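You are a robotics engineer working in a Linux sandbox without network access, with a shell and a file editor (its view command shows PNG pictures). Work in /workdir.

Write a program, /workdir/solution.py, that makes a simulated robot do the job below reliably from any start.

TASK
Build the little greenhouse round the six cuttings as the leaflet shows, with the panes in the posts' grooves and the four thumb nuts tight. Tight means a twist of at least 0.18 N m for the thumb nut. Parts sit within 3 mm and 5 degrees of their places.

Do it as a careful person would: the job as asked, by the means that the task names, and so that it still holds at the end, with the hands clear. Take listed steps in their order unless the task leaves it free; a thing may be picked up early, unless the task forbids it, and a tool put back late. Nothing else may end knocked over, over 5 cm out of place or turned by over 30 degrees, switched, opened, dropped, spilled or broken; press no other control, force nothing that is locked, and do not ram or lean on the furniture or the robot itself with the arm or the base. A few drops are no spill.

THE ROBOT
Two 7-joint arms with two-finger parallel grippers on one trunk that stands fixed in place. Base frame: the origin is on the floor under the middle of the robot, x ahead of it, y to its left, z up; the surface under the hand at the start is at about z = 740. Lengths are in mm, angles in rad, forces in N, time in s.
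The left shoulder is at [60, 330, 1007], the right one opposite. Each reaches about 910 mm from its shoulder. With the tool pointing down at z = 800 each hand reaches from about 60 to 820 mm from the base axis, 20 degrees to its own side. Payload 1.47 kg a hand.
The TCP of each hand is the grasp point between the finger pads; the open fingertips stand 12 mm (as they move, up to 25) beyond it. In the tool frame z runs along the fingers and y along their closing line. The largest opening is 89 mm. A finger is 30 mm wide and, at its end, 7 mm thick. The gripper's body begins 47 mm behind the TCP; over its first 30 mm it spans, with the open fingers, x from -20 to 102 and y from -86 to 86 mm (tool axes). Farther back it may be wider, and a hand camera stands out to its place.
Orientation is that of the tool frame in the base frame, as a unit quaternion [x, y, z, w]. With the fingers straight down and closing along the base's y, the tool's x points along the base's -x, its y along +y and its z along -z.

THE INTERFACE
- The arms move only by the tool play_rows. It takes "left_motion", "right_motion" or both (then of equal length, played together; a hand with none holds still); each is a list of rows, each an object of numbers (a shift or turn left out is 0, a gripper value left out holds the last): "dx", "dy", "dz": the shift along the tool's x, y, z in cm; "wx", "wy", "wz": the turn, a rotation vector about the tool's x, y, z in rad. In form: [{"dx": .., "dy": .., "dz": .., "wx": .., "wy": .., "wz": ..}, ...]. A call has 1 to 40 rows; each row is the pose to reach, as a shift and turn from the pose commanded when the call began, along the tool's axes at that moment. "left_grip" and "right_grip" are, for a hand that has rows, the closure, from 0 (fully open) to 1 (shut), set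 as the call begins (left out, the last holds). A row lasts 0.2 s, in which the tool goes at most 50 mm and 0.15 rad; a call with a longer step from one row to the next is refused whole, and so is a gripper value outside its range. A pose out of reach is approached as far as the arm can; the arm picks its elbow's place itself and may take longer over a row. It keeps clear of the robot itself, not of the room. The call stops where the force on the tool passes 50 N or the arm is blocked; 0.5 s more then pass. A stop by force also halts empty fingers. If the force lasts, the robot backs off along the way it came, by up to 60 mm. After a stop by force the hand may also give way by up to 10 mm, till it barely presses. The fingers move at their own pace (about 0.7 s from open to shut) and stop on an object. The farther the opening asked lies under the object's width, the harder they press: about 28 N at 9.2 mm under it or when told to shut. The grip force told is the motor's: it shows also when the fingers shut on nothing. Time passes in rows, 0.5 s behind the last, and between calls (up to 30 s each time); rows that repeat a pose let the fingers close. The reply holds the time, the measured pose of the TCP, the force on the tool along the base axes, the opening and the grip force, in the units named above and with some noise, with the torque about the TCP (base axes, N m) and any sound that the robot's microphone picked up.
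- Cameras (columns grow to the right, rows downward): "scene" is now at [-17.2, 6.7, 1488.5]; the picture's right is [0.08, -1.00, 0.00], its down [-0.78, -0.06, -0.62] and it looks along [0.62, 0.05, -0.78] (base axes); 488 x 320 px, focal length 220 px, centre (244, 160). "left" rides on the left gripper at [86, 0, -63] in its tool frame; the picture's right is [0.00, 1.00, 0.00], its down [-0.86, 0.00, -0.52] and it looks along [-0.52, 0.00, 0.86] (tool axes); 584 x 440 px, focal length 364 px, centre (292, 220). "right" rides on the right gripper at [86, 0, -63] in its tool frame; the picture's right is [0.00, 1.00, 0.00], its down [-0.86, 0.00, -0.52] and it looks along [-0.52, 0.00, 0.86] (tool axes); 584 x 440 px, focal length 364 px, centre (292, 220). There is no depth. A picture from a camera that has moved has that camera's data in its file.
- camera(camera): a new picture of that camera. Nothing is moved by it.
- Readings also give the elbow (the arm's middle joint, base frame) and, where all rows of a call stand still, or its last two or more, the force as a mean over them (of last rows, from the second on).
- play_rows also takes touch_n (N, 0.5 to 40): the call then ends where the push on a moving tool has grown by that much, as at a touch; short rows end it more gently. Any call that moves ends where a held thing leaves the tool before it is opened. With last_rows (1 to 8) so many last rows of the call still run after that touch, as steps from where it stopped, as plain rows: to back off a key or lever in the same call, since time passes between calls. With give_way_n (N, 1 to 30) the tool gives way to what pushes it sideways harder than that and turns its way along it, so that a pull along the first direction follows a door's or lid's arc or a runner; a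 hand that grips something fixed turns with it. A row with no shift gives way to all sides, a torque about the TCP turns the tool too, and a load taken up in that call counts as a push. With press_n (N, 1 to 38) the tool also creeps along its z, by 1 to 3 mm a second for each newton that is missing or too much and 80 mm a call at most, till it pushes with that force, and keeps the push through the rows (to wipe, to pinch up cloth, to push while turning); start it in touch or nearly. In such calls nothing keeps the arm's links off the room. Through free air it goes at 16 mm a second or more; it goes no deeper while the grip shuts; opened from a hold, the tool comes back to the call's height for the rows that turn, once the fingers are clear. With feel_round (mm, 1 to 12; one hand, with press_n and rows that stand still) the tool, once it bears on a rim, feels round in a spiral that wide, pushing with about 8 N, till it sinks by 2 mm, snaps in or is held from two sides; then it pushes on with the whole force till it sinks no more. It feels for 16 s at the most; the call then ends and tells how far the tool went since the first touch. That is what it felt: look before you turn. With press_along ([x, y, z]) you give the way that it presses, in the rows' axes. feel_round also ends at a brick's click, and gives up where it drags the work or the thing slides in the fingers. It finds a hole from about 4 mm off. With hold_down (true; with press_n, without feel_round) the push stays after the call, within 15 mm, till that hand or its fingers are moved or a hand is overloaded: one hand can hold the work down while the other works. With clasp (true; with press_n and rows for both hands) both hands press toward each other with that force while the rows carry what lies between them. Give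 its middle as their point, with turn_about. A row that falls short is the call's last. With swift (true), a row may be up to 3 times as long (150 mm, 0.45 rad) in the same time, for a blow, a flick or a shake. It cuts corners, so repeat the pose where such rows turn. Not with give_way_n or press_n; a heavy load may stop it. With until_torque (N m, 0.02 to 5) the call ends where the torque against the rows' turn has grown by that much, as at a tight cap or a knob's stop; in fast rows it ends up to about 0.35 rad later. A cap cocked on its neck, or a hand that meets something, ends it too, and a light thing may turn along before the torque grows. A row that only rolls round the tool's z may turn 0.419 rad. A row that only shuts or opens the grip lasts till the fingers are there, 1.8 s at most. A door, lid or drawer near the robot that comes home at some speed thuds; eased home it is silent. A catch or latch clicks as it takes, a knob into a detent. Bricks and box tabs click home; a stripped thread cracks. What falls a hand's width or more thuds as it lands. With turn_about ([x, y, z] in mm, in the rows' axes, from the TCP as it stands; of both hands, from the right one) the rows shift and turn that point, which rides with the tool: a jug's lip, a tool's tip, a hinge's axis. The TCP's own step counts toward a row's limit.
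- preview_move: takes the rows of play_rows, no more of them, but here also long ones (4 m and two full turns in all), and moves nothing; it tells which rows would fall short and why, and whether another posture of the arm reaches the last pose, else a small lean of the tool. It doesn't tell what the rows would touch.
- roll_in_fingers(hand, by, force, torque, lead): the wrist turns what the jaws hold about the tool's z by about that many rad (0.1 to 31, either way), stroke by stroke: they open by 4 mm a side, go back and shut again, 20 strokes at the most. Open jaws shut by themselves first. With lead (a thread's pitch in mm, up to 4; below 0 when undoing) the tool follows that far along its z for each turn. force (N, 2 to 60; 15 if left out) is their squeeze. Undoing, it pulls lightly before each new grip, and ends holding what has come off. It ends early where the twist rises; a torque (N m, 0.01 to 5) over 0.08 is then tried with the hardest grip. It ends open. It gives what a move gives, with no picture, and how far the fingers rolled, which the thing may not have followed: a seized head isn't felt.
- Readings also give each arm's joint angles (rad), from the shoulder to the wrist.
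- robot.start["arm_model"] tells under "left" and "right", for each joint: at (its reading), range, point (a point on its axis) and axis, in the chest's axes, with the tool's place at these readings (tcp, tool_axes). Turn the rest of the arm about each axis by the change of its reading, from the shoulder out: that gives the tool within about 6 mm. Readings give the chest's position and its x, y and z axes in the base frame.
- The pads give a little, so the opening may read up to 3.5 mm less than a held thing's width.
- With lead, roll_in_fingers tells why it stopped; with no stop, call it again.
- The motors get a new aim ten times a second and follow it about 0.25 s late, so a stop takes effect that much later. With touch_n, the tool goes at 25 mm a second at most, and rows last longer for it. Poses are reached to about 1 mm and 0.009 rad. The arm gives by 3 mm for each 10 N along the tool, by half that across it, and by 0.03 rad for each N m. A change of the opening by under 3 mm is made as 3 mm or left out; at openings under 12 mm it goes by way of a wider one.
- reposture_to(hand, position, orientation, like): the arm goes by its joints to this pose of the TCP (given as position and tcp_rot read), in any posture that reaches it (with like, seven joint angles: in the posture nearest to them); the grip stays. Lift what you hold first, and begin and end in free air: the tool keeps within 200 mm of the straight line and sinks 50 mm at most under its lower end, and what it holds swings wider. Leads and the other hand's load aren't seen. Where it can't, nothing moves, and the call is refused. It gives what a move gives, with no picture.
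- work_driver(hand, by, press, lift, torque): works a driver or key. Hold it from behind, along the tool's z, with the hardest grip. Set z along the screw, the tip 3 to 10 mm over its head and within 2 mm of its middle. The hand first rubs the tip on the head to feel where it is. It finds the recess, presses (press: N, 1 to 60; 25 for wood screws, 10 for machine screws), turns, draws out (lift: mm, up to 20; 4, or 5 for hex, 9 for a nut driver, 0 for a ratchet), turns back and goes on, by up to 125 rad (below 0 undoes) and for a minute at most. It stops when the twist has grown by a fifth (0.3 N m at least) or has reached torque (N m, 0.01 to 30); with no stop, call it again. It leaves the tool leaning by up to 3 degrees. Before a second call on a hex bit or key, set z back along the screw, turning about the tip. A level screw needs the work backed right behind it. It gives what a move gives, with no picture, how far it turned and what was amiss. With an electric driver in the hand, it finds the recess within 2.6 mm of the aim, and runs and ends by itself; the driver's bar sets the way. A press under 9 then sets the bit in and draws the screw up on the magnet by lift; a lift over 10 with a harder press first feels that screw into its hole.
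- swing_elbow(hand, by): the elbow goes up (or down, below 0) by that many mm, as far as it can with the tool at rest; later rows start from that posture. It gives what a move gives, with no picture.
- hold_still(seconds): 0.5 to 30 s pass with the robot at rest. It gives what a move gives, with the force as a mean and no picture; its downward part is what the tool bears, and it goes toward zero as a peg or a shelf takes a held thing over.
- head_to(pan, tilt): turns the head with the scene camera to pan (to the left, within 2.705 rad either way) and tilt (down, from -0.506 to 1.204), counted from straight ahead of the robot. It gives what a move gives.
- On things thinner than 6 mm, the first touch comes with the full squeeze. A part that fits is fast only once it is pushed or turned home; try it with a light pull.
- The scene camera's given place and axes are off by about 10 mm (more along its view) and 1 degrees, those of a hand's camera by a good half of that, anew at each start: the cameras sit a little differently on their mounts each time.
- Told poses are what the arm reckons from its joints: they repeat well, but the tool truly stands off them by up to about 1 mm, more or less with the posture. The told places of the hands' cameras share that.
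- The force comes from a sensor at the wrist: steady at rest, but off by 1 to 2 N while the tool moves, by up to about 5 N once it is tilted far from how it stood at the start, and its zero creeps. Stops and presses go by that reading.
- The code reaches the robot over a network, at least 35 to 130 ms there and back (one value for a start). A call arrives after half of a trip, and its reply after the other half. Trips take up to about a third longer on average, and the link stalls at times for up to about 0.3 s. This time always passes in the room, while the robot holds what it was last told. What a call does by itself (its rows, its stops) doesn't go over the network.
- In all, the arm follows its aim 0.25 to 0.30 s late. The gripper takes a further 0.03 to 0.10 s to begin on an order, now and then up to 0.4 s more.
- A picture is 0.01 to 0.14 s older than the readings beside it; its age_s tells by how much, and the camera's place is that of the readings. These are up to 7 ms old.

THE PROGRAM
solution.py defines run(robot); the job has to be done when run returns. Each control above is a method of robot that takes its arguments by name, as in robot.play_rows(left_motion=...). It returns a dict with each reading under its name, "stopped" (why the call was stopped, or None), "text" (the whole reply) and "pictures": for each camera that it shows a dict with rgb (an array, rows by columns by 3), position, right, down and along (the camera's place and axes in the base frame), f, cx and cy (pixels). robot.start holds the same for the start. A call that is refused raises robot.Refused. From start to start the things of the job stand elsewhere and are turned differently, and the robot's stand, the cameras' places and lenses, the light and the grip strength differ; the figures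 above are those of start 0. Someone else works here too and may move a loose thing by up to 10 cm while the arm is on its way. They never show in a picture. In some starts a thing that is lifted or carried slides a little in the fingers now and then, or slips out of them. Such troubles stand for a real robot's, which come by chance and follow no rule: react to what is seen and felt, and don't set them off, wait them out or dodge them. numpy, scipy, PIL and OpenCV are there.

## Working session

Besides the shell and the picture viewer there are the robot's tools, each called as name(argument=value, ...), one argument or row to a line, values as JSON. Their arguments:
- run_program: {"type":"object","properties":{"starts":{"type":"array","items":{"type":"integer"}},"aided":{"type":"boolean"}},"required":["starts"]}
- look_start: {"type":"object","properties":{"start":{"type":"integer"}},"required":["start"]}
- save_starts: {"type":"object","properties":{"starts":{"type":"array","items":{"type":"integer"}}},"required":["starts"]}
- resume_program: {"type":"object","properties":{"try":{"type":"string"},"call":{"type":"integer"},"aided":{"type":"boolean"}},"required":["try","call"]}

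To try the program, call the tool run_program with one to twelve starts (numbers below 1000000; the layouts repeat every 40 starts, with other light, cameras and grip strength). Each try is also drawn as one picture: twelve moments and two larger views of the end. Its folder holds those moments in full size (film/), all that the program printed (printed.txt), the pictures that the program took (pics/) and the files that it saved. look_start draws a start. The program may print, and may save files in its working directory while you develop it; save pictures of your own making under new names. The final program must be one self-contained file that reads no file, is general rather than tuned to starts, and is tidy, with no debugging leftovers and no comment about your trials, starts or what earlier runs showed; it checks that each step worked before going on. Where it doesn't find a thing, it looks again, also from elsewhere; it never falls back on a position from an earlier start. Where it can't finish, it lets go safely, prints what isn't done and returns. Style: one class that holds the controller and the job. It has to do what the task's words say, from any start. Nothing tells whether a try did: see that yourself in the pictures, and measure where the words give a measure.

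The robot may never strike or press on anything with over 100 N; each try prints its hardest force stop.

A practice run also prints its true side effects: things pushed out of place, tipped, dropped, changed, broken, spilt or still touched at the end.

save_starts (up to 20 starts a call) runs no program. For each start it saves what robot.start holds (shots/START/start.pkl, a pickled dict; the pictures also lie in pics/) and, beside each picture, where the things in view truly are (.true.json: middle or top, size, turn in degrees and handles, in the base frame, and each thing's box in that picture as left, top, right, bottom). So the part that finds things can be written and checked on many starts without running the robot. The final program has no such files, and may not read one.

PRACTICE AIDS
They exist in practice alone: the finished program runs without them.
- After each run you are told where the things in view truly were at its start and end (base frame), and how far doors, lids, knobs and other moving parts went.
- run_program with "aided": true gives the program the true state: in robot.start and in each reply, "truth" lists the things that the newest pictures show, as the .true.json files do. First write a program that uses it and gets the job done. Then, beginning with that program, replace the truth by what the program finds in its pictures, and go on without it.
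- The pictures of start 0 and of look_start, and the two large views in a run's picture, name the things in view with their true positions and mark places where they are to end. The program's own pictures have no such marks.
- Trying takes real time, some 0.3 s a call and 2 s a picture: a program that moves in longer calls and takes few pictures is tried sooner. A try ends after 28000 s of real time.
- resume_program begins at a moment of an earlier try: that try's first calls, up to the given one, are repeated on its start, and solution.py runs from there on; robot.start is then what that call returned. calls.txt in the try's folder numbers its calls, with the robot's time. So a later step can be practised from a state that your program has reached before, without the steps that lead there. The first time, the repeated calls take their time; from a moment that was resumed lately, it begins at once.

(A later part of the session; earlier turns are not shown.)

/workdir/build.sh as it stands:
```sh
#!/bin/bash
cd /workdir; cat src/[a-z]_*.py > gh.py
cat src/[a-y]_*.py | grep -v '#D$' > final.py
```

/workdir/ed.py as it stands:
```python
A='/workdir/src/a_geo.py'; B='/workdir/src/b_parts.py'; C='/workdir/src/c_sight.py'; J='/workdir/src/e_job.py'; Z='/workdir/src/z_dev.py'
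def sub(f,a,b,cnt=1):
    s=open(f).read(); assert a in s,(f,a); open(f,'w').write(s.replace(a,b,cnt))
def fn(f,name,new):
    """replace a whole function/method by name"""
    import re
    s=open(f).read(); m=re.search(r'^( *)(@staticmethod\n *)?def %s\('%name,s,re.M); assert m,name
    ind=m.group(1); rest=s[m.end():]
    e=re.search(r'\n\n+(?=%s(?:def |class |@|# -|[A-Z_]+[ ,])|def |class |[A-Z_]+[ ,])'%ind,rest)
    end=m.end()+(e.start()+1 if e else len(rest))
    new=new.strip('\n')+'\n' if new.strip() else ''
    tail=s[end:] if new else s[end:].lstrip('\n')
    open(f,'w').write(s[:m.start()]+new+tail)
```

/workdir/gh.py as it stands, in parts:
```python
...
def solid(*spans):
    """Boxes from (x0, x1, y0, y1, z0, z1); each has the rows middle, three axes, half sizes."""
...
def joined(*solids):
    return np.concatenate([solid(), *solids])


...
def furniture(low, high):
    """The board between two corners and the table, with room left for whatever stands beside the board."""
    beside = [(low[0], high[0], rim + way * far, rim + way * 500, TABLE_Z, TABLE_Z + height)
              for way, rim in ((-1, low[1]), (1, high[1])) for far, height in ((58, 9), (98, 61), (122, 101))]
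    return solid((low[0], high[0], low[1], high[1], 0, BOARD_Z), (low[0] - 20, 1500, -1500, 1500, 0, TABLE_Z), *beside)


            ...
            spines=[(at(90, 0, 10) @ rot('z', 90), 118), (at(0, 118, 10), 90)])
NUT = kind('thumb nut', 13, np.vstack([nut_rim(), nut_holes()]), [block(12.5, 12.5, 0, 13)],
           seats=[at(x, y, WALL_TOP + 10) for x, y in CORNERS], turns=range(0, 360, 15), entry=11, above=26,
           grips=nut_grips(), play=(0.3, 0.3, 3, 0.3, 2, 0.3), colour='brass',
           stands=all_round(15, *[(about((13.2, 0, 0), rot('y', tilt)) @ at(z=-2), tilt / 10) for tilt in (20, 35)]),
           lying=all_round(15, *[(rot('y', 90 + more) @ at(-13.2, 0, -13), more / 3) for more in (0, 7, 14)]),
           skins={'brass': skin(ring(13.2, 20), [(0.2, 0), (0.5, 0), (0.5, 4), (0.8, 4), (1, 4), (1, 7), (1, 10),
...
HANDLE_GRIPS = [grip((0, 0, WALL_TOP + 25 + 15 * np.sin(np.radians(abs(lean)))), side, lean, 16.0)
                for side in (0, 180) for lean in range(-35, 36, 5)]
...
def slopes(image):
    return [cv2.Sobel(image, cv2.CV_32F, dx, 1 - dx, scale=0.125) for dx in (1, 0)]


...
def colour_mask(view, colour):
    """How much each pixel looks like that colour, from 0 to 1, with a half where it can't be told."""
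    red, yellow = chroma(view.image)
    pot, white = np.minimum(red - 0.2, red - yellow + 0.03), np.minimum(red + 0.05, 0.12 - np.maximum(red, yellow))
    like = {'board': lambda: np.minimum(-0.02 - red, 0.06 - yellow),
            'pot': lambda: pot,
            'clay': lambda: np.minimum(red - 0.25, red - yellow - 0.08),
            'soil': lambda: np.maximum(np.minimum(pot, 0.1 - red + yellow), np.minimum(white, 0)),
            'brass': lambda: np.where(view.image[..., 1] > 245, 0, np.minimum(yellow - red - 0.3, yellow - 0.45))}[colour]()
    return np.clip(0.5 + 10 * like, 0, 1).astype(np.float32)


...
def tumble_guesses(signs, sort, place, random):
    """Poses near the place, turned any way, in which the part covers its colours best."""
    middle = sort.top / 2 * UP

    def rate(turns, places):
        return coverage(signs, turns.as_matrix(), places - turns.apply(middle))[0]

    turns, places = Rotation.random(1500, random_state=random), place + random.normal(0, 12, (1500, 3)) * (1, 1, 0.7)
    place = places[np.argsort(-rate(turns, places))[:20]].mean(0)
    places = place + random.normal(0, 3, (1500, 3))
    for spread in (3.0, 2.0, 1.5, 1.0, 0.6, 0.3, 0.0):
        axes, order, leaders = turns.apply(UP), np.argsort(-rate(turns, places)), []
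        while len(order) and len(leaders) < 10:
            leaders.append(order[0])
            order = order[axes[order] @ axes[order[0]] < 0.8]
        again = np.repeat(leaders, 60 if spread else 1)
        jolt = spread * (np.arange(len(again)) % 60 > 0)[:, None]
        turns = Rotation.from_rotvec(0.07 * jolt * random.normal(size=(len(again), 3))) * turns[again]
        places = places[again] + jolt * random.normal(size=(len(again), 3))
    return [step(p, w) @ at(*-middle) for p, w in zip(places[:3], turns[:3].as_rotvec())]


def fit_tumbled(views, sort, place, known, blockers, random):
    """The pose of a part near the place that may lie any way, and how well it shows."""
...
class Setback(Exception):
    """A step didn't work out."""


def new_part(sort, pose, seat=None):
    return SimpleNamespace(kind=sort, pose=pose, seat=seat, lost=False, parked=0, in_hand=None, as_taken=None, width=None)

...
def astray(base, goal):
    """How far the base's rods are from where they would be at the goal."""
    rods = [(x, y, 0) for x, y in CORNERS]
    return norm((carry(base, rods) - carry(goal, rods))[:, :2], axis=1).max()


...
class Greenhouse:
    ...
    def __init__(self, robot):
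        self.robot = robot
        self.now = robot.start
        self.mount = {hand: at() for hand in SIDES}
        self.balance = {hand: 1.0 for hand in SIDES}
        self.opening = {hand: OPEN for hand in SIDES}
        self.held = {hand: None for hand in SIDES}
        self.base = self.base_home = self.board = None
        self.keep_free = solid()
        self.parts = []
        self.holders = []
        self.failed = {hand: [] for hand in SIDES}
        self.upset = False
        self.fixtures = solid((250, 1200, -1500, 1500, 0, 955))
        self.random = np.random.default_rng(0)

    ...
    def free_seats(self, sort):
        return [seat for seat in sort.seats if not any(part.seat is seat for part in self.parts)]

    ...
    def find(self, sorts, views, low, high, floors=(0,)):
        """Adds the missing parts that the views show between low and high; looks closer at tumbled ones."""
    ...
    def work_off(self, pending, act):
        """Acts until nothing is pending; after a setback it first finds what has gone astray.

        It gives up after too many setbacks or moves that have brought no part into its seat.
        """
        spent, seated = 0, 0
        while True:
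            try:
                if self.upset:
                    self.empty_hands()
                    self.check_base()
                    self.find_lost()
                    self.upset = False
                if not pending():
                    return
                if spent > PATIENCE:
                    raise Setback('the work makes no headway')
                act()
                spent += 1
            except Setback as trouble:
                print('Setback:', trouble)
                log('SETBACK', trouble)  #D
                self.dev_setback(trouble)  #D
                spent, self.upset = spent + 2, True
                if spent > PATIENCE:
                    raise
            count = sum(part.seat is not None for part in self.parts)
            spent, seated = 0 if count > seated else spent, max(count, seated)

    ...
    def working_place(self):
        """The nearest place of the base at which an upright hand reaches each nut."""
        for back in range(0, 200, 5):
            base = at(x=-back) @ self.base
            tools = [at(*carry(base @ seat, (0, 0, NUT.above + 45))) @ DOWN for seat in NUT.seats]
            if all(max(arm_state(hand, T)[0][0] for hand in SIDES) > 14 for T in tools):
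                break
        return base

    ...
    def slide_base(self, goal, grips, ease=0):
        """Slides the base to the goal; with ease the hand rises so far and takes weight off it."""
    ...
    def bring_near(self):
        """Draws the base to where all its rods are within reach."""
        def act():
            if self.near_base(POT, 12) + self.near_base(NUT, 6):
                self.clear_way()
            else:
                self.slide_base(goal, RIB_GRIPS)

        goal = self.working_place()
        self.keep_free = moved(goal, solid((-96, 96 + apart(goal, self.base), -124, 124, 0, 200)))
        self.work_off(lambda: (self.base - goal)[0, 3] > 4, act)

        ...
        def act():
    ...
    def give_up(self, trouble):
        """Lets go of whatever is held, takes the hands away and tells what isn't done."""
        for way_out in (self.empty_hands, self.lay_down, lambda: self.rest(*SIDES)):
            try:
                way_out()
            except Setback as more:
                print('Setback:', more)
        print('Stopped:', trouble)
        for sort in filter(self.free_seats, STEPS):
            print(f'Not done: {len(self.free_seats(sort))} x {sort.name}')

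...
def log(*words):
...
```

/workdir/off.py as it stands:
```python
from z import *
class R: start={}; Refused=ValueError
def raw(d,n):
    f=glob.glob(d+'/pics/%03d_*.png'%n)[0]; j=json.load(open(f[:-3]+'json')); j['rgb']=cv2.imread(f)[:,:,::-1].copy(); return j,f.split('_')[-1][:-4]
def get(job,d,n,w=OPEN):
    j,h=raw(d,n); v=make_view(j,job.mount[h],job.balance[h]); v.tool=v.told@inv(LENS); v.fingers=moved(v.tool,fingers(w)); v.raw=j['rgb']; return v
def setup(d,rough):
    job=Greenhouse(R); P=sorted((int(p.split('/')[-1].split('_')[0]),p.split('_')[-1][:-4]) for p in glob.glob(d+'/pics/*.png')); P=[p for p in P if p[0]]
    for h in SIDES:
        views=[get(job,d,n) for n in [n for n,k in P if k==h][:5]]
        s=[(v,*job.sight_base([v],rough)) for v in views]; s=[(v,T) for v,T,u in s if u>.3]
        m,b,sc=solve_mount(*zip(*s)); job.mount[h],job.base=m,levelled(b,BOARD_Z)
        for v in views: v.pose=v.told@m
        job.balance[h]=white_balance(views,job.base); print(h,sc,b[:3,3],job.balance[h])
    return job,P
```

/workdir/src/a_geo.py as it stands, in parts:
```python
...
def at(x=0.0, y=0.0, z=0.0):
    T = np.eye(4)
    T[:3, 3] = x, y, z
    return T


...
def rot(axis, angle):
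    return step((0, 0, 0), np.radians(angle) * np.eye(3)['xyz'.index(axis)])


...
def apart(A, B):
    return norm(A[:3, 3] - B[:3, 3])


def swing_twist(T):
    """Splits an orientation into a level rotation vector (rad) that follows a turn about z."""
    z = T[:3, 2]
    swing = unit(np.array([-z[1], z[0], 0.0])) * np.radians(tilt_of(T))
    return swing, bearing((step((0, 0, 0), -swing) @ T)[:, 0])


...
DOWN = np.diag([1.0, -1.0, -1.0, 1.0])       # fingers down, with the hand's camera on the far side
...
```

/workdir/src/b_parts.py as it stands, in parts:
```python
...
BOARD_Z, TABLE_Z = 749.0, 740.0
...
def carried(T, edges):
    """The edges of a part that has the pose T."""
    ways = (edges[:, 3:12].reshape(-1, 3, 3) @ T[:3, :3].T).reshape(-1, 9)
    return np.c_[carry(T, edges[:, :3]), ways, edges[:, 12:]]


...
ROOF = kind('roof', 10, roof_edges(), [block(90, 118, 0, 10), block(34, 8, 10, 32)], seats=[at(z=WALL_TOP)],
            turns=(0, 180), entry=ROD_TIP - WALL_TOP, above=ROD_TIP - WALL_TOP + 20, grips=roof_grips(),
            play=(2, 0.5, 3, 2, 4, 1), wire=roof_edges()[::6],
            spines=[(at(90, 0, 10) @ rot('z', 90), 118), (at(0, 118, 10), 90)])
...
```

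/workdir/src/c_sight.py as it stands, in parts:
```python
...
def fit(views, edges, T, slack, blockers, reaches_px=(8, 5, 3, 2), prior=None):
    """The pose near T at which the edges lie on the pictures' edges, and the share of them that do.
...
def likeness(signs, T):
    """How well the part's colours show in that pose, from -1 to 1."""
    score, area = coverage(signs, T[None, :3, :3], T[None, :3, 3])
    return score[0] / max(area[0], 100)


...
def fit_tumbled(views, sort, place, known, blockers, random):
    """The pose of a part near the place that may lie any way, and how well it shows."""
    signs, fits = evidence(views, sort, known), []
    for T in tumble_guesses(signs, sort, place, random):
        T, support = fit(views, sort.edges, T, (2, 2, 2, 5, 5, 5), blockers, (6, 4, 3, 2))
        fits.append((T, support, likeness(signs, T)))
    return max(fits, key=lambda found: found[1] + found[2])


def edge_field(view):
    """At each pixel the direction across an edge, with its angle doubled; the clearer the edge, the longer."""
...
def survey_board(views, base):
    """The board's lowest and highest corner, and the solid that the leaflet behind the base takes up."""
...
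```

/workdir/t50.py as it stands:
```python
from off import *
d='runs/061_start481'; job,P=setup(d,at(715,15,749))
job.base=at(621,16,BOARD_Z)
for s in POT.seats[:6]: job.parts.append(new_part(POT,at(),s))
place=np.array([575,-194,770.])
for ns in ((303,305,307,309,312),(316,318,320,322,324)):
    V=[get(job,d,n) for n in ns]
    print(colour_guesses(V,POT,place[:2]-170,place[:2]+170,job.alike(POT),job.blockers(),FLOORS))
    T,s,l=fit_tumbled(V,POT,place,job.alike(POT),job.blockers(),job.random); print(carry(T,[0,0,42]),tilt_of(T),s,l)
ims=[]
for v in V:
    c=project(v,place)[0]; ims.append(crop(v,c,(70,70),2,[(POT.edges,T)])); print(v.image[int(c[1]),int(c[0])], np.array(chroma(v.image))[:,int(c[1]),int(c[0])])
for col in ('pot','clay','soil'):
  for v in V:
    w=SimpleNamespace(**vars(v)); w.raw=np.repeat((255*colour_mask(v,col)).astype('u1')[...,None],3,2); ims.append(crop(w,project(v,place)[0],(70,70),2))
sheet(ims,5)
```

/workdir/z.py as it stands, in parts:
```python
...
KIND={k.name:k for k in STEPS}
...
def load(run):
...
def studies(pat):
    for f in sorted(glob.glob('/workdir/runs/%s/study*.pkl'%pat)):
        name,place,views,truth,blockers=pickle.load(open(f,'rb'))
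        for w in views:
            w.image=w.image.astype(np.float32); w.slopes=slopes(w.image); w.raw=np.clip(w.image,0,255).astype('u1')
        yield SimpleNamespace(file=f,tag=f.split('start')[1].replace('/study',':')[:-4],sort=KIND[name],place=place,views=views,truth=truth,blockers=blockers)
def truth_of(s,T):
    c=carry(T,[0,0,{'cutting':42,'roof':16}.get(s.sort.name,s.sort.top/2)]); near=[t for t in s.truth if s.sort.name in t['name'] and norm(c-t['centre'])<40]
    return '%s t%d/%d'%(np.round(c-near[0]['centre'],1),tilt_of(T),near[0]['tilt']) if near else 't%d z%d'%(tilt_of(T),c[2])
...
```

View /workdir/v/a.png

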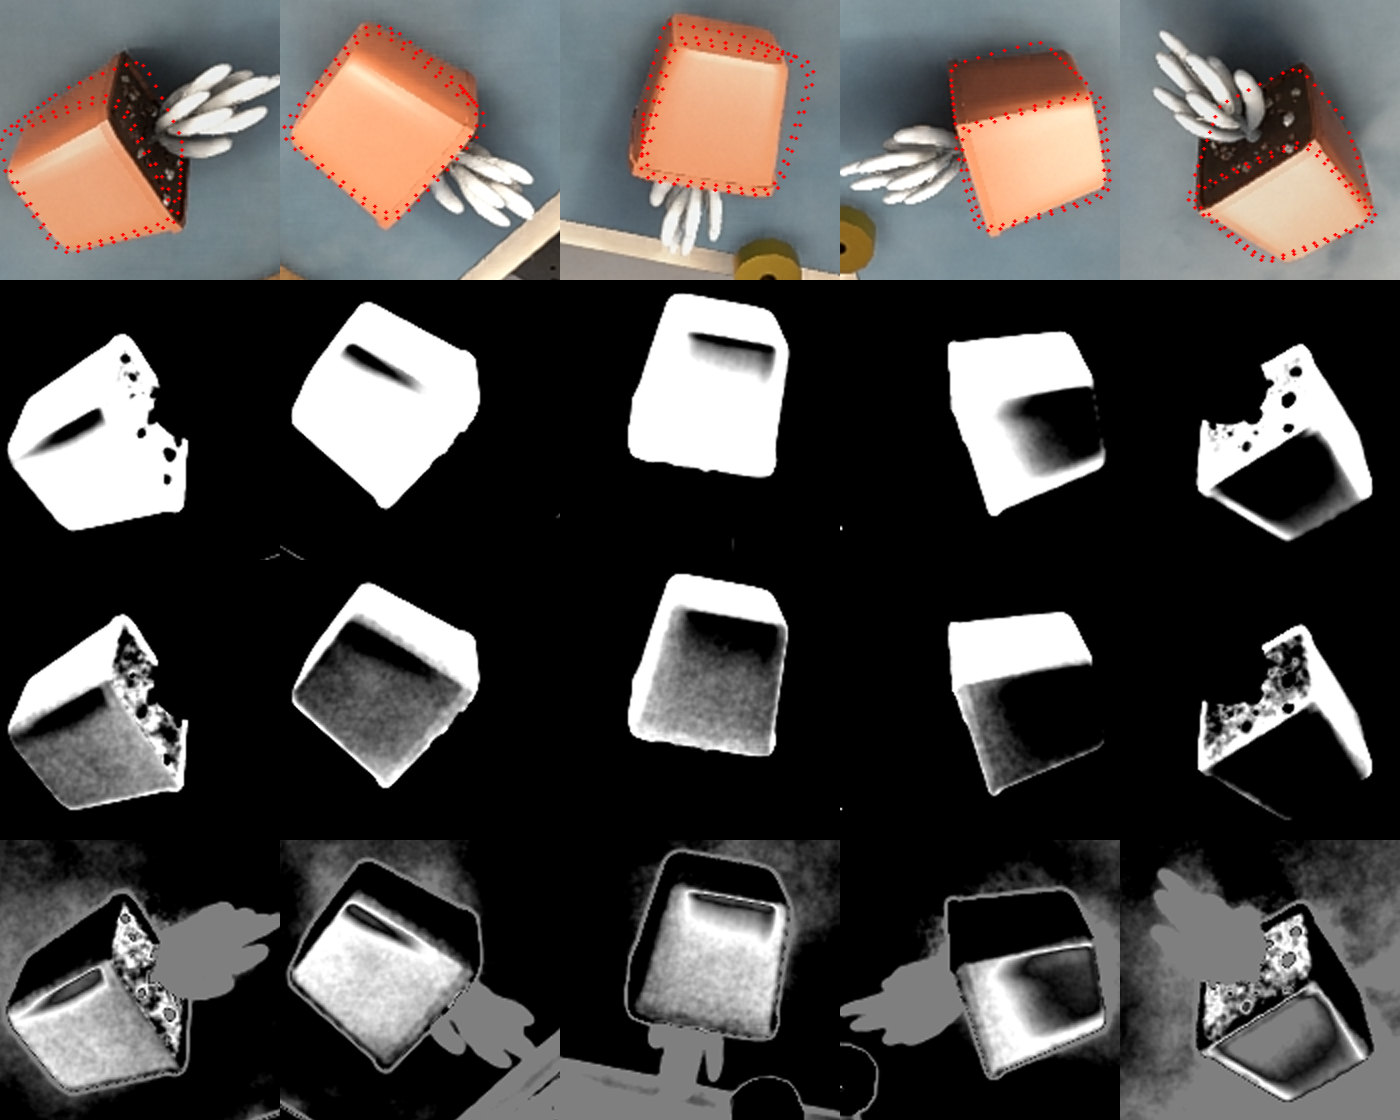

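```bash
cd /workdir; cp gh.py gh_old.py; cat > p1.py <<'EOF'
from ed import *
sub(C, """    like = {'board': lambda: np.minimum(-0.02 - red, 0.06 - yellow),
            'pot': lambda: pot,
            'clay': lambda: np.minimum(red - 0.25, red - yellow - 0.08),
            'soil': lambda: np.maximum(np.minimum(pot, 0.1 - red + yellow), np.minimum(white, 0)),""",
"""    glare = (view.image[..., 0] > 215) & (red > 0.1) & (red - yellow > -0.04)
    like = {'board': lambda: np.minimum(-0.02 - red, 0.06 - yellow),
            'pot': lambda: pot,
            'clay': lambda: np.where(glare, np.maximum(pot, 0), np.minimum(red - 0.25, red - yellow - 0.08)),
            'soil': lambda: np.where(glare, -1, np.maximum(np.minimum(pot, 0.1 - red + yellow), np.minimum(white, 0))),""", 1)
sub(C, """for p, w in zip(places[:3], turns[:3].as_rotvec())]""", """for p, w in zip(places[:6], turns[:6].as_rotvec())]""", 1)
EOF
python3 p1.py; ./build.sh; python3 t50.py
cat > t51.py <<'EOF'
from z import *
import gh_old, sys
from multiprocessing import Pool
def one(f):
    s=next(studies(f.split('/')[3])) if 0 else None
    name,place,views,truth,blockers=pickle.load(open(f,'rb'))
    if name not in ('cutting','thumb nut') or len(views)<2 or not truth: return
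    for w in views: w.image=w.image.astype(np.float32); w.slopes=slopes(w.image)
    s=SimpleNamespace(sort=KIND[name],truth=truth); out=[]
    for m in (gh_old,gh):
        k=m.POT if name=='cutting' else m.NUT
        T,a,b=m.fit_tumbled(views,k,place,solid(),blockers,np.random.default_rng(0)); out.append('%.2f %.2f %s'%(a,b,truth_of(s,T)))
    return name[:3]+' '+f.split('runs/')[1][:-4].replace('_start',':').replace('/study',':')+' | '+' | '.join(out)
F=sorted(glob.glob('/workdir/runs/0[56]*/study*.pkl'))[-150:]
with Pool(6) as p:
    for r in p.imap(one,F):
        if r and (r.startswith('cut') or r.split('|')[1].split()[2:]!=r.split('|')[2].split()[2:]): print(r,flush=True)
EOF
nproc; OMP_NUM_THREADS=1 timeout 100 python3 t51.py
```

```text
left 0.19955916297074255 [715.26  14.41 749.48] [0.93 1.   1.05]
right 0.18119198988839408 [715.43  15.06 748.31] [1.   1.   1.02]
[array([ 583.  , -184.  ,  764.84]), array([621.  , -26.  , 808.84]), array([ 619.  , -118.  ,  891.84])]
[ 569.16 -194.39  771.75] 82.73539370700304 0.6406053445286989 0.5535263208139327
[array([ 583.  , -184.  ,  764.84]), array([ 655.  , -170.  ,  891.84]), array([ 553.  , -252.  ,  891.84]), array([ 631.  , -244.  ,  891.84]), array([ 595.  , -116.  ,  891.84]), array([ 519.  , -148.  ,  891.84])]
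[ 569.04 -194.34  771.87] 82.85558104628886 0.5576059334314617 0.5355502702119672
[40.17 26.89 20.17] [0.32 0.21]
[253.55 174.97 128.67] [0.36 0.29]
[239.25 166.33 125.19] [0.35 0.27]
[253.98 187.05 147.31] [0.29 0.23]
[54.22 48.52 46.08] [0.1  0.04]
2
cut 057:420:275 | 0.33 0.73 [ 0.7 -3.8 -1. ] t82/83 | 0.35 0.73 [ 0.8 -3.9 -1.1] t82/83
cut 057:420:286 | 0.59 0.78 [ 0.4 -1.7 -0.4] t83/83 | 0.59 0.78 [ 0.4 -1.7 -0.4] t83/83
cut 057:420:306 | 0.57 0.79 [-0.3 -1.1 -0.6] t83/83 | 0.58 0.80 [-0.3 -1.1 -0.6] t83/83
cut 057:420:317 | 0.65 0.80 [-0.2 -1.2 -0.5] t83/83 | 0.65 0.80 [-0.3 -1.2 -0.5] t83/83
cut 057:420:339 | 0.49 0.65 [-0.1 -1.8 -0.3] t83/83 | 0.49 0.65 [-0.1 -1.8 -0.3] t83/83
cut 057:420:350 | 0.52 0.82 [ 0.2 -1.7 -0.3] t83/83 | 0.52 0.82 [ 0.2 -1.7 -0.3] t83/83
cut 057:420:370 | 0.55 0.74 [ 0.3 -1.7 -0.4] t83/83 | 0.56 0.74 [ 0.3 -1.7 -0.4] t83/83
cut 057:420:381 | 0.60 0.77 [ 0.1 -1.6 -0.4] t83/83 | 0.60 0.77 [ 0.2 -1.6 -0.4] t83/83
cut 057:420:401 | 0.58 0.80 [ 0.1 -1.9 -0.2] t83/83 | 0.58 0.80 [ 0.  -1.9 -0.2] t83/83
cut 057:420:412 | 0.54 0.81 [ 0.2 -2.1 -0.6] t83/83 | 0.54 0.81 [ 0.2 -2.1 -0.6] t83/83
cut 057:420:432 | 0.53 0.71 [ 0.2 -1.5 -0.4] t83/83 | 0.53 0.71 [ 0.2 -1.5 -0.4] t83/83
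cut 057:420:443 | 0.61 0.75 [ 0.3 -2.  -0.6] t83/83 | 0.61 0.75 [ 0.3 -2.  -0.6] t83/83
cut 057:420:463 | 0.59 0.77 [-0.4 -1.2 -0.4] t82/83 | 0.59 0.78 [-0.4 -1.2 -0.4] t82/83
cut 057:420:474 | 0.60 0.77 [-0.4 -1.3 -0.6] t83/83 | 0.60 0.77 [-0.4 -1.3 -0.6] t83/83
cut 057:420:494 | 0.60 0.79 [ 0.2 -1.2 -0. ] t83/83 | 0.59 0.80 [ 0.2 -1.2 -0.1] t83/83
cut 057:420:505 | 0.46 0.67 [ 0.5 -1.2 -0.9] t83/83 | 0.24 0.65 [-23.8  15.5  -1.7] t87/83
cut 057:420:527 | 0.48 0.52 [ 0.2 -1.  -0.3] t82/83 | 0.48 0.52 [ 0.2 -1.  -0.4] t82/83
cut 057:420:538 | 0.06 -0.31 t4 z848 | 0.06 -0.35 t24 z843
cut 057:420:549 | 0.05 -0.50 t12 z924 | 0.06 -0.57 t21 z927
cut 057:420:560 | 0.58 0.82 [ 0.4 -0.8 -0.8] t83/83 | 0.58 0.82 [ 0.4 -0.8 -0.8] t83/83
cut 057:420:580 | 0.57 0.69 [-0.4 -1.  -0.2] t83/83 | 0.56 0.70 [-0.4 -1.  -0.2] t83/83
cut 057:420:591 | 0.58 0.82 [-0.2 -0.9 -0.4] t83/83 | 0.58 0.82 [-0.2 -0.9 -0.4] t83/83
cut 057:420:611 | 0.57 0.79 [ 0.5 -1.6 -0.4] t83/83 | 0.57 0.79 [ 0.5 -1.6 -0.4] t83/83
cut 057:420:622 | 0.51 0.81 [ 0.6 -1.5 -0.4] t83/83 | 0.57 0.81 [ 0.6 -1.5 -0.3] t83/83
cut 057:420:633 | 0.05 -0.71 t17 z911 | 0.03 -0.68 t11 z925
cut 057:420:644 | 0.05 -0.59 t14 z914 | 0.05 -0.67 t24 z909
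cut 057:420:655 | 0.05 -0.70 t4 z897 | 0.03 -0.71 t5 z885
cut 057:420:702 | 0.50 0.70 [ 0.8 -1.6 -0.4] t83/83 | 0.50 0.70 [ 0.8 -1.6 -0.4] t83/83
cut 057:420:722 | 0.55 0.64 [ 0.1 -1.4 -0.3] t83/83 | 0.55 0.64 [ 0.1 -1.4 -0.3] t83/83
cut 057:420:733 | 0.59 0.72 [ 0.  -1.8 -0.4] t83/83 | 0.58 0.72 [ 0.  -1.8 -0.3] t83/83
cut 057:420:755 | 0.57 0.77 [-0.1 -1.4 -0.1] t83/83 | 0.57 0.77 [-0.1 -1.4 -0.1] t83/83
cut 057:420:766 | 0.55 0.82 [ 0.3 -1.4 -0.4] t82/83 | 0.55 0.82 [ 0.3 -1.4 -0.4] t82/83
cut 057:420:788 | 0.52 0.59 [ 0.1 -1.9 -0. ] t82/83 | 0.52 0.59 [ 0.  -1.9 -0. ] t83/83
cut 057:420:799 | 0.07 -0.32 t6 z846 | 0.06 -0.37 t14 z850
cut 057:420:810 | 0.60 0.69 [ 0.2 -1.9 -0.3] t83/83 | 0.60 0.69 [ 0.2 -1.9 -0.3] t83/83
cut 057:420:830 | 0.57 0.75 [-0.3 -1.8 -0.2] t83/83 | 0.57 0.75 [-0.3 -1.8 -0.2] t83/83
cut 057:420:841 | 0.56 0.68 [-0.1 -2.  -0.4] t83/83 | 0.56 0.68 [-0.1 -2.  -0.4] t83/83
cut 057:420:861 | 0.51 0.53 [ 0.1 -1.6 -0.3] t83/83 | 0.51 0.53 [ 0.1 -1.6 -0.3] t83/83
cut 057:420:872 | 0.07 -0.30 t3 z844 | 0.07 -0.33 t4 z844
cut 057:420:883 | 0.07 -0.75 t11 z894 | 0.07 -0.75 t11 z894
cut 057:420:894 | 0.56 0.67 [ 0.2 -1.5 -0.4] t83/83 | 0.56 0.67 [ 0.2 -1.5 -0.4] t83/83
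cut 057:420:914 | 0.54 0.65 [-0.3 -1.4 -0.4] t83/83 | 0.54 0.65 [-0.3 -1.4 -0.4] t83/83
cut 057:420:925 | 0.57 0.67 [-0.1 -1.7 -0.4] t83/83 | 0.57 0.67 [-0.1 -1.7 -0.4] t83/83
cut 057:420:945 | 0.56 0.77 [ 0.5 -1.8 -0.4] t83/83 | 0.56 0.77 [ 0.5 -1.8 -0.4] t83/83
cut 057:420:956 | 0.61 0.79 [ 0.5 -1.7 -0.4] t83/83 | 0.61 0.79 [ 0.5 -1.7 -0.4] t82/83
cut 057:420:976 | 0.49 0.54 [ 0.4 -1.1 -0.6] t83/83 | 0.49 0.54 [ 0.4 -1.1 -0.6] t83/83
cut 057:420:987 | 0.06 -0.28 t6 z851 | 0.06 -0.37 t8 z848
cut 057:420:998 | 0.07 -0.79 t20 z887 | 0.07 -0.79 t20 z887
cut 057:423:061 | 0.44 0.63 [0.3 0.7 0.2] t64/66 | 0.44 0.63 [0.3 0.7 0.2] t64/66
cut 057:426:062 | 0.56 0.34 [-0.2  0.4 -0.1] t0/0 | 0.56 0.36 [-0.1  0.4 -0.1] t0/0
cut 057:433:062 | 0.59 0.50 [-0.   0.3 -0.1] t22/23 | 0.58 0.59 [-0.   0.3 -0.1] t22/23
cut 057:433:073 | 0.67 0.54 [ 0.1  0.3 -0.1] t17/18 | 0.67 0.54 [ 0.1  0.3 -0.2] t17/18
cut 057:436:061 | 0.42 0.67 [-0.3  0.3  0. ] t81/83 | 0.42 0.68 [-0.3  0.3  0. ] t81/83
cut 057:436:072 | 0.42 0.67 [-0.6  0.3 -0.2] t81/83 | 0.42 0.68 [-0.6  0.2 -0.1] t81/83
thu 057:438:084 | 0.02 0.00 t100 z741 | 0.02 0.00 t86 z749
thu 057:438:153 | 0.07 -0.58 t86 z822 | 0.08 -0.58 t66 z829
thu 057:438:164 | 0.13 -0.50 t83 z897 | 0.10 -0.47 t101 z893
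thu 057:438:175 | 0.04 -0.42 t84 z856 | 0.07 -0.37 t148 z857
thu 057:438:187 | 0.17 -0.33 t86 z847 | 0.25 -0.35 t103 z846
thu 057:438:330 | 0.04 -1.00 t104 z756 | 0.09 -1.00 t85 z761
thu 057:438:354 | 0.07 -0.78 t104 z878 | 0.07 -0.78 t72 z873
thu 057:438:787 | 0.69 0.50 t10 z754 | 0.71 0.49 t7 z754
thu 057:438:798 | 0.31 0.43 t129 z757 | 0.81 0.33 t1 z754
cut 057:441:065 | 0.44 0.72 [-0.5 -1.2 -0. ] t81/83 | 0.44 0.72 [-0.5 -1.2 -0. ] t81/83
cut 057:441:177 | 0.02 -1.00 t106 z770 | 0.04 -0.82 t11 z803
thu 057:441:672 | 0.41 0.25 t55 z756 | 0.41 0.26 t125 z759
cut 057:443:062 | 0.44 0.65 [ 1.4 -1.   0.3] t81/83 | 0.44 0.66 [ 1.4 -1.   0.3] t81/83
cut 057:443:125 | 0.10 -0.25 [-2.1 -2.3 -6.5] t51/0 | 0.10 -0.25 [-2.1 -2.3 -6.5] t51/0
cut 058:417:109 | 0.64 0.27 [ 0.1 -0.   0.5] t0/0 | 0.64 0.27 [ 0.1 -0.   0.5] t0/0
cut 058:420:060 | 0.62 0.38 [-0.3 -0.5 -0.2] t17/18 | 0.61 0.50 [-0.3 -0.5 -0.2] t17/18
cut 058:420:088 | 0.69 0.34 [ 0.3 -1.6  0. ] t0/0 | 0.70 0.34 [ 0.3 -1.6  0. ] t0/0
cut 058:426:061 | 0.57 0.36 [-0.2  0.4 -0.4] t0/0 | 0.57 0.38 [-0.2  0.4 -0.4] t0/0
cut 058:426:106 | 0.65 0.33 [ 0.3 -0.2  0.1] t1/0 | 0.65 0.33 [ 0.3 -0.2  0.1] t1/0
cut 058:429:121 | 0.70 0.26 [-0.6  0.7  0.1] t0/0 | 0.70 0.26 [-0.6  0.7  0.1] t0/0
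cut 058:436:061 | 0.43 0.67 [-0.4  0.2  0. ] t81/83 | 0.43 0.68 [-0.3  0.1  0. ] t81/83
cut 058:436:072 | 0.40 0.67 [-0.5  0.   0.1] t80/83 | 0.26 0.65 [-1.1 -0.4 -2.1] t89/83
cut 058:436:101 | 0.73 0.30 [-0.1  0.1 -0.2] t0/0 | 0.73 0.29 [-0.1  0.1 -0.2] t0/0
cut 058:441:065 | 0.44 0.72 [-0.4 -1.1 -0.3] t82/83 | 0.44 0.72 [-0.4 -1.1 -0.3] t82/83
cut 058:441:182 | 0.52 0.76 [-0.4 -0.6 -0.1] t82/83 | 0.52 0.76 [-0.3 -0.6 -0.1] t82/83
cut 059:417:068 | 0.67 0.29 [ 0.2  0.9 -0.2] t0/0 | 0.67 0.30 [ 0.2  0.9 -0.2] t0/0
cut 059:420:060 | 0.61 0.38 [-0.3 -0.5 -0.5] t17/18 | 0.61 0.50 [-0.3 -0.5 -0.5] t17/18
cut 059:420:083 | 0.77 0.35 [-0.2 -1.1  0.1] t0/0 | 0.77 0.35 [-0.2 -1.1  0.1] t0/0
cut 059:426:062 | 0.57 0.36 [-0.1  0.5 -0.3] t0/0 | 0.57 0.38 [-0.1  0.5 -0.3] t0/0
cut 059:426:096 | 0.70 0.33 [ 0.2 -0.1  0.4] t0/0 | 0.70 0.33 [ 0.2 -0.1  0.4] t0/0
cut 059:429:082 | 0.69 0.35 [-0.5  0.7  0.1] t0/0 | 0.69 0.36 [-0.6  0.7  0.1] t0/0
cut 059:436:061 | 0.44 0.67 [-0.2  0.3 -0.1] t81/83 | 0.44 0.68 [-0.2  0.3 -0.1] t81/83
cut 059:436:072 | 0.24 0.62 [-1.7 -1.1 -1.8] t90/83 | 0.23 0.63 [-2.2 -0.8 -2.7] t90/83
cut 059:436:094 | 0.70 0.33 [-0.8  0.2 -0.7] t0/0 | 0.70 0.33 [-0.8  0.2 -0.7] t0/0
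cut 060:420:1577 | 0.41 0.26 [ 0.1 -1.8 -0.8] t82/83 | 0.41 0.28 [-0.  -1.6 -0.8] t82/83
cut 060:420:1588 | 0.47 0.36 [-0.1 -1.2 -0.8] t82/83 | 0.25 0.32 [ 1.4 -4.4  1.2] t81/83
cut 062:481:062 | 0.46 0.39 [-0.5 -1.2 -0.3] t81/83 | 0.46 0.69 [-0.4 -1.1 -0.3] t81/83
thu 062:481:121 | 0.08 -1.00 t77 z755 | 0.09 -1.00 t82 z762
cut 062:486:058 | 0.64 0.38 [ 0.1 -0.3 -0.6] t0/0 | 0.64 0.38 [ 0.1 -0.3 -0.6] t0/0
thu 062:486:720 | 0.05 -1.00 t102 z772 | 0.06 -1.00 t94 z764
cut 062:489:062 | 0.54 0.49 [ 0.7 -0.  -0.4] t19/20 | 0.54 0.51 [ 0.7 -0.  -0.4] t19/20
```

View /workdir/runs/061_start489/film.png

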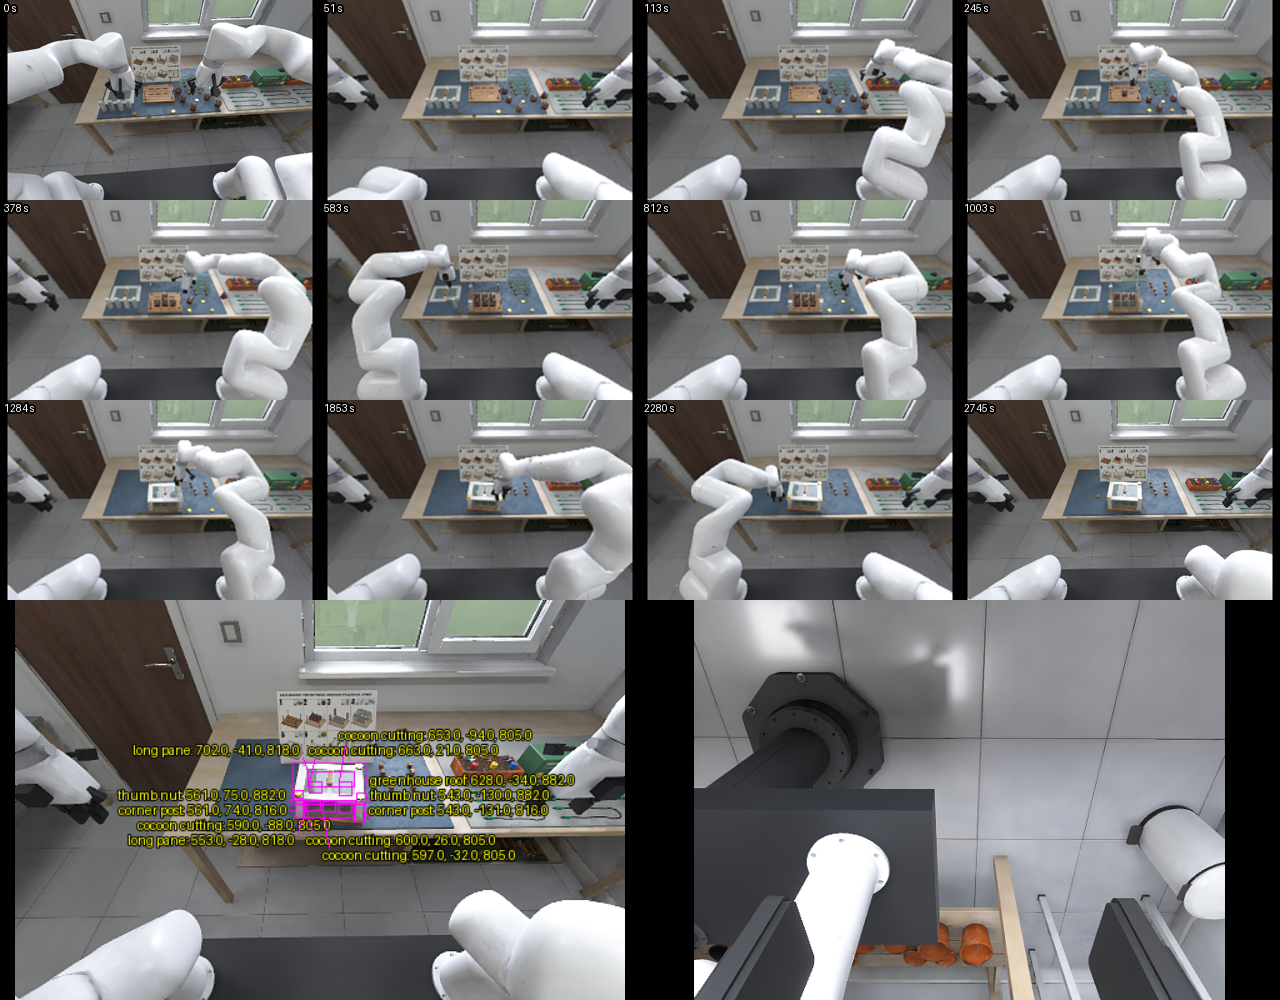

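```bash
cd /workdir; cat > t52.py <<'EOF'
from off import *
d='runs/061_start489'; job,P=setup(d,at(715,-35,749))
calls={int(l.split()[0]):l.split()[1:] for l in open(d+'/calls.txt')}
print([ (n,c[0]) for n,c in calls.items() if c[2]=='roll_in_fingers'][::2])
E=carried(ROOF.seats[0],ROOF.edges); last=None
for n,h in P:
    t=float(calls[n][0])
    if 1180<t<1900:
        v=get(job,d,n,30)
        T,s=max((fit([v],E,at(*p,BOARD_Z)@rot('z',y),(4,4,1,.1,.1,1.5),solid(),(12,8,5,3,2)) for p,y in (((621,-35),0),((628,-34),-5))),key=lambda f:f[1])
        if s>.3 and (last is None or astray(T,last)>1.5): print(n,h,t,np.round(T[:2,3],1),round(swing_twist(T)[1],1),round(s,2),np.round(v.tool[:3,3])); last=T
EOF
python3 t52.py; grep -n "NUT_TORQUE =" src/*.py; grep -n "def strain" -A16 src/a_geo.py; grep -n "def reaches" -A8 src/a_geo.py; grep -n "GRIPS = " -A3 src/b_parts.py
```

```text
left 1.5757204381744252 [716.07 -34.19 746.86] [1.12 1.   0.9 ]
right 0.31255234883359573 [715.72 -34.31 748.52] [1.11 1.   0.9 ]
[(687, '1283.8'), (689, '1379.1'), (751, '1618.2'), (781, '1758.9'), (783, '1852.6')]
722 left 1442.8 [616.  -34.1] 0.2 0.83 [615. -34. 959.]
735 right 1465.3 [620.2 -33.9] 0.2 0.4 [ 691. -138.  928.]
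739 right 1480.1 [621.3 -34.7] 0.3 0.45 [ 689. -138.  919.]
762 right 1667.2 [628.6 -34.1] -5.2 0.67 [540.  68. 928.]
776 right 1688.2 [630.5 -35.4] -4.8 0.33 [ 744. -323. 1000.]
778 right 1690.2 [629. -34.] -5.1 0.34 [ 744. -242. 1013.]
src/b_parts.py:363:NUT_TORQUE = 0.28
214:def strain(hand, poses):
215-    """How awkward each pose is for the arm; infinite at or near a joint's limit."""
216-    spare, bend, roll = arm_state(hand, poses)
217-    within = (spare > 5) & (spare < 450) & (bend > 22) & (bend < 158) & (abs(roll) < 145)
218-    lean = np.degrees(np.arccos(np.clip(-np.reshape(poses, (-1, 16))[:, 10], -1, 1)))
219-    cramped = np.maximum(0, np.maximum(35 - spare, (spare - 340) / 2))
220-    return np.where(within, (cramped / 30) ** 2 + (roll / 120) ** 4 + (lean / 25) ** 2, np.inf)
221-
222-
223-def reaches(hand, poses):
224-    return bool(np.isfinite(strain(hand, poses)).all())
225-
226-
227-def glide(hand, A, B, stride, turn, roll):
228-    """Poses from A to B: straight, and turning the way round that keeps the wrist in its range."""
229-    swings, headings = [], []
230-    for T, near in ((A, roll), (B, None)):
223:def reaches(hand, poses):
224-    return bool(np.isfinite(strain(hand, poses)).all())
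225-
226-
227-def glide(hand, A, B, stride, turn, roll):
228-    """Poses from A to B: straight, and turning the way round that keeps the wrist in its range."""
229-    swings, headings = [], []
230-    for T, near in ((A, roll), (B, None)):
231-        swing, heading = swing_twist(T @ DOWN)
356:RIB_GRIPS = [grip((x, y, POCKET_FLOOR + 2 + 15 * np.sin(np.radians(lean))), side + turn, lean, width, cost, 0)
357-             for places, side, width, cost in (([(0, 0), (0, 58), (0, -58)], 90, 21.2, 0),
358-                                               (list(itertools.product((31, -31), (29, -29))), 0, 17.2, 1))
359-             for x, y in places for turn in (0, 180) for lean in (0, 5)]
360:HANDLE_GRIPS = [grip((0, 0, WALL_TOP + 25 + 15 * np.sin(np.radians(abs(lean)))), side, lean, 16.0)
361-                for side in (0, 180) for lean in range(-35, 36, 5)]
362-BACK_OFF, LIFT, RELEASE, OVERHANG = 55.0, 32.0, 5.5, 39.0
363-NUT_TORQUE = 0.28Traceback (most recent call last):
  File "/workdir/t52.py", line 7, in <module>
    t=float(calls[n][0])
            ~~~~~^^^
KeyError: 1365
```

```bash
cd /workdir; cat > p1.py <<'EOF'
from ed import *
sub(C, """    return max(fits, key=lambda found: found[1] + found[2])


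def edge_field""", """    T = fit(views, sort.edges, max(fits, key=lambda found: found[1] + found[2])[0], (3, 3, 3, 8, 8, 8), blockers, (12, 8))[0]
    T, support = fit(views, sort.edges, T, (2, 2, 2, 5, 5, 5), blockers)
    return max(fits + [(T, support, likeness(signs, T))], key=lambda found: found[1] + found[2])


def edge_field""", 1)
sub(J, """        self.base = self.base_home = self.board = None""", """        self.base = self.base_home = self.base_near = self.board = None""", 1)
sub(J, """an upright hand reaches each nut.\"\"\"""", """an upright hand reaches each nut that is still to go on.\"\"\"""", 1)
sub(J, """@ DOWN for seat in NUT.seats]""", """@ DOWN for seat in self.free_seats(NUT)]""", 1)
sub(J, """        goal = self.working_place()
""", """        goal = self.base_near = self.working_place()
""", 1)
sub(J, """        def act():
            if not any(map(self.loose, sorts)):""", """        def act():
            if NUT in sorts and min(apart(self.base, self.working_place()), astray(self.base, self.base_near)) > 7:
                return self.slide_base(self.base_near, HANDLE_GRIPS, 3)
            if not any(map(self.loose, sorts)):""", 1)
sub(J, """        \"\"\"Puts all the parts of these sorts in their places.\"\"\"""", """        \"\"\"Puts all the parts of these sorts in their places; if a nut's twist takes a rod out of reach, draws the base back.\"\"\"""", 1)
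sub(J, """            except Setback as trouble:
                print('Setback:', trouble)
                log(""", """            except TROUBLES as trouble:
                print('Setback:', trouble)
                log(""", 1)
sub(J, """    except Setback as trouble:
        job.give_up""", """    except TROUBLES as trouble:
        job.give_up""", 1)
sub(J, """            except Setback as more:""", """            except TROUBLES as more:""", 1)
sub(J, """    \"\"\"A step didn't work out.\"\"\"
""", """    \"\"\"A step didn't work out.\"\"\"


TROUBLES = (Setback, ValueError, IndexError)  # the last two come of pictures that leave nothing to compute with
""", 1)
EOF
python3 p1.py; ./build.sh; python3 lint.py | grep -v "undefined top"; sed -n 1,45p runs/062_start486/log.txt | cut -c1-150; grep -n "def apart" -A3 src/a_geo.py
```

```text
unused ['__init__']
no method []
2460 lines; long: []
over120 51
[]
no doc ['__init__', 'ways', 'act']
16 31s calibrate left 5 0.20 [664.89 115.11 749.02]
27 48s  unwind left [4.98 -35.7 -26.13 126.22 -15.18 86.69 -15.58]
38 68s calibrate right 5 1.84 [664.4 114.24 746.31]
48 81s board [-203.68 -444.] [352. 448.] [152. -0.13 0.] 216.00
48 81s  standing roof 0.90 True
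48 81s  add roof True [42.12 390.57 0.05] 0.15 err [-0.5 -0.2 0.] yaw 0 tilt 0/0
48 81s  standing post 0.85 True
48 81s  add post True [-134.8 405.55 0.06] 0.01 err [-0.4 -0.2 0.1] yaw -0 tilt 0/0
48 81s  standing post 0.84 True
48 81s  add post True [-134.62 343.64 0.22] 0.04 err [-0.3 -0.1 0.2] yaw 0 tilt 0/0
48 81s  standing post 0.84 True
48 81s  add post True [-134.74 219.88 0.03] 0.11 err [-0.4 0. 0.] yaw 0 tilt 0/0
48 81s  standing post 0.84 True
48 81s  add post True [-134.57 281.81 0.04] 0.00 err [-0.2 0.1 0.] yaw -0 tilt 0/0
48 81s  standing long pane 0.59 True
48 81s  add long pane True [120.87 -298.75 0.47] 0.02 err [0.3 0.5 0.5] yaw 0 tilt 0/0
48 81s  standing long pane 0.50 True
48 81s  add long pane True [76.38 -298.87 0.22] 0.30 err [0.5 0.3 0.2] yaw 0 tilt 0/0
48 81s  standing short pane 0.52 True
48 81s  add short pane True [31.13 -298.91 0.13] 0.12 err [0.4 0.3 0.1] yaw 0 tilt 0/0
48 81s  standing short pane 0.49 True
48 81s  add short pane True [-13.62 -298.88 -0.] 0.18 err [0.6 0.4 -0.] yaw 0 tilt 0/0
48 81s  standing cutting 0.81 True
48 81s  add cutting True [-150.9 -417.51 -0.03] 0.00 err [0.5 -0.3 -0.] yaw 0 tilt 0/0
48 81s  standing cutting 0.69 True
48 81s  add cutting True [-93.11 -184.12 -0.31] 0.02 err [0.3 0.1 -0.3] yaw -0 tilt 0/0
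48 81s  standing cutting 0.68 True
48 81s  add cutting True [-100.01 -324.15 -0.14] 0.02 err [0.4 0.1 -0.1] yaw -0 tilt 0/0
48 81s  standing cutting 0.63 True
48 81s  add cutting True [-188.71 78.6 0.35] 0.06 err [-0.3 -0.1 0.4] yaw 0 tilt 0/0
48 81s  standing cutting 0.57 True
48 81s  add cutting True [168.18 -305.95 0.15] 0.02 err [0.6 0.3 0.2] yaw 0 tilt 0/0
48 81s  standing cutting 0.52 False
48 81s  standing thumb nut 0.77 True
48 81s  add thumb nut True [-189.82 -275.33 -0.55] 0.00 err far
48 81s  standing thumb nut 0.72 True
48 81s  add thumb nut True [3.95 -152.84 -0.3] 0.00 err far
48 81s  standing thumb nut 0.27 False
48 81s  standing thumb nut 0.26 False
58 111s  study cutting 5 [-2.68 -435. 15.84] 0.64 0.38
58 111s  add cutting True [-4.38 -446.51 0.] 0.00 err [0. -0.3 0.] yaw -0 tilt 0/0
59 116s  unwind right [-72.08 -36.21 28.07 125.99 15.99 87.2 -49.68]
70 134s  way up 42.23 29.28 -15.03
70 134s  study thumb nut 5 [-210.68 219. 10.] 0.76 0.70
70 134s  add thumb nut True [-208.51 221.04 -3.18] 42.51 err [0.5 0.3 0.6] yaw -0 tilt 43/42
64:def apart(A, B):
65-    return norm(A[:3, 3] - B[:3, 3])
66-
67-
```

```bash
cd /workdir; cat > t53.py <<'EOF'
from off import *
d='runs/061_start486'; job,P=setup(d,at(665,115,749)); print(P)
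job.base_home=job.base
L=[n for n,h in P if h=='left'][:10]; Rr=[n for n,h in P if h=='right'][:10]
views=[get(job,d,n) for n in L[:1]+L[5:]+Rr[:1]+Rr[5:]]
low,high,leaflet=survey_board(views,job.base); job.board,job.fixtures=(low,high),joined(leaflet,furniture(low,high))
job.study=lambda sort,place: print('STUDY',sort.name,place)
l,h=low-45,high+95; l[1]-=50
job.find((ROOF,POST,LONG_PANE,SHORT_PANE,POT,NUT),views,l,h)
EOF
python3 t53.py 2>&1 | cut -c1-400
```

```text
left 0.18914970039660384 [664.97 115.15 749.17] [0.99 1.   1.04]
right 1.814206437498998 [663.48 113.41 749.15] [1.02 1.   1.02]
[(8, 'scene'), (10, 'left'), (13, 'left'), (15, 'left'), (18, 'left'), (20, 'left'), (23, 'left'), (25, 'left'), (27, 'left'), (30, 'left'), (32, 'left'), (38, 'right'), (40, 'right'), (43, 'right'), (45, 'right'), (48, 'right'), (50, 'right'), (53, 'right'), (55, 'right'), (57, 'right'), (60, 'right'), (66, 'left'), (68, 'left'), (71, 'left'), (73, 'left'), (76, 'left'), (80, 'left'), (83, 'left'
 standing roof 0.89 True
 add roof True [43.2 391.55 -0.21] 0.15 
 standing post 0.87 True
 add post True [-133.82 406.47 0.06] 0.01 
 standing post 0.86 True
 add post True [-133.72 282.67 0.05] 0.01 
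 standing post 0.86 True
 add post True [-133.75 344.41 0.12] 0.05 
 standing post 0.81 True
 add post False [-133.71 282.7 0.05] 0.02 
 standing post 0.78 True
 add post False [-133.72 282.66 0.04] 0.03 
 standing post 0.75 True
 add post False [-133.82 406.45 0.05] 0.01 
 standing post 0.75 True
 add post False [-133.82 406.46 0.05] 0.01 
 standing post 0.74 True
 add post False [-133.72 344.44 0.16] 0.05 
 standing post 0.72 True
 add post False [-133.7 282.71 0.05] 0.02 
 standing post 0.72 True
 add post False [-133.72 344.4 0.11] 0.06 
 standing post 0.64 True
 add post False [-133.82 406.44 0.05] 0.01 
 standing post 0.62 True
 add post False [-133.68 344.43 0.13] 0.07 
 standing post 0.55 True
 add post True [-133.98 220.43 -0.04] 0.11 
 standing long pane 0.49 True
 add long pane True [77.13 -298.6 4.45] 0.22 
 standing long pane 0.27 False
 standing short pane 0.50 True
 add short pane True [31.78 -298.42 3.79] 0.08 
 standing short pane 0.32 False
 add short pane True [119.88 -447.26 -0.] 0.06 
 standing cutting 0.67 True
 add cutting True [-151.53 -416.18 0.04] 0.01 
 standing cutting 0.59 True
 add cutting True [-92.79 -183.68 2.04] 0.01 
 standing cutting 0.54 True
 add cutting True [-99.65 -323.17 1.37] 0.08 
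 standing cutting 0.49 True
 add cutting True [-188.14 80.09 0.1] 0.03 
 standing cutting 0.39 False
 standing cutting 0.37 True
 add cutting True [169.89 -305.37 0.91] 0.05 
 standing thumb nut 0.60 True
 add thumb nut True [4.97 -152.58 1.3] 0.01 
 standing thumb nut 0.58 True
 add thumb nut True [-189.72 -274.46 0.51] 0.01 
 standing thumb nut 0.32 False
 standing thumb nut 0.32 False
STUDY long pane [568.73 134.33 818.58]
STUDY long pane [ 788.91 -188.9   802.43]
STUDY long pane [664.9  193.93 770.34]
STUDY cutting [1004.82   78.41  764.84]
STUDY cutting [ 660.82 -323.59  764.84]
STUDY thumb nut [452.82 334.41 759.  ]
STUDY thumb nut [454.82  40.41 759.  ]
```

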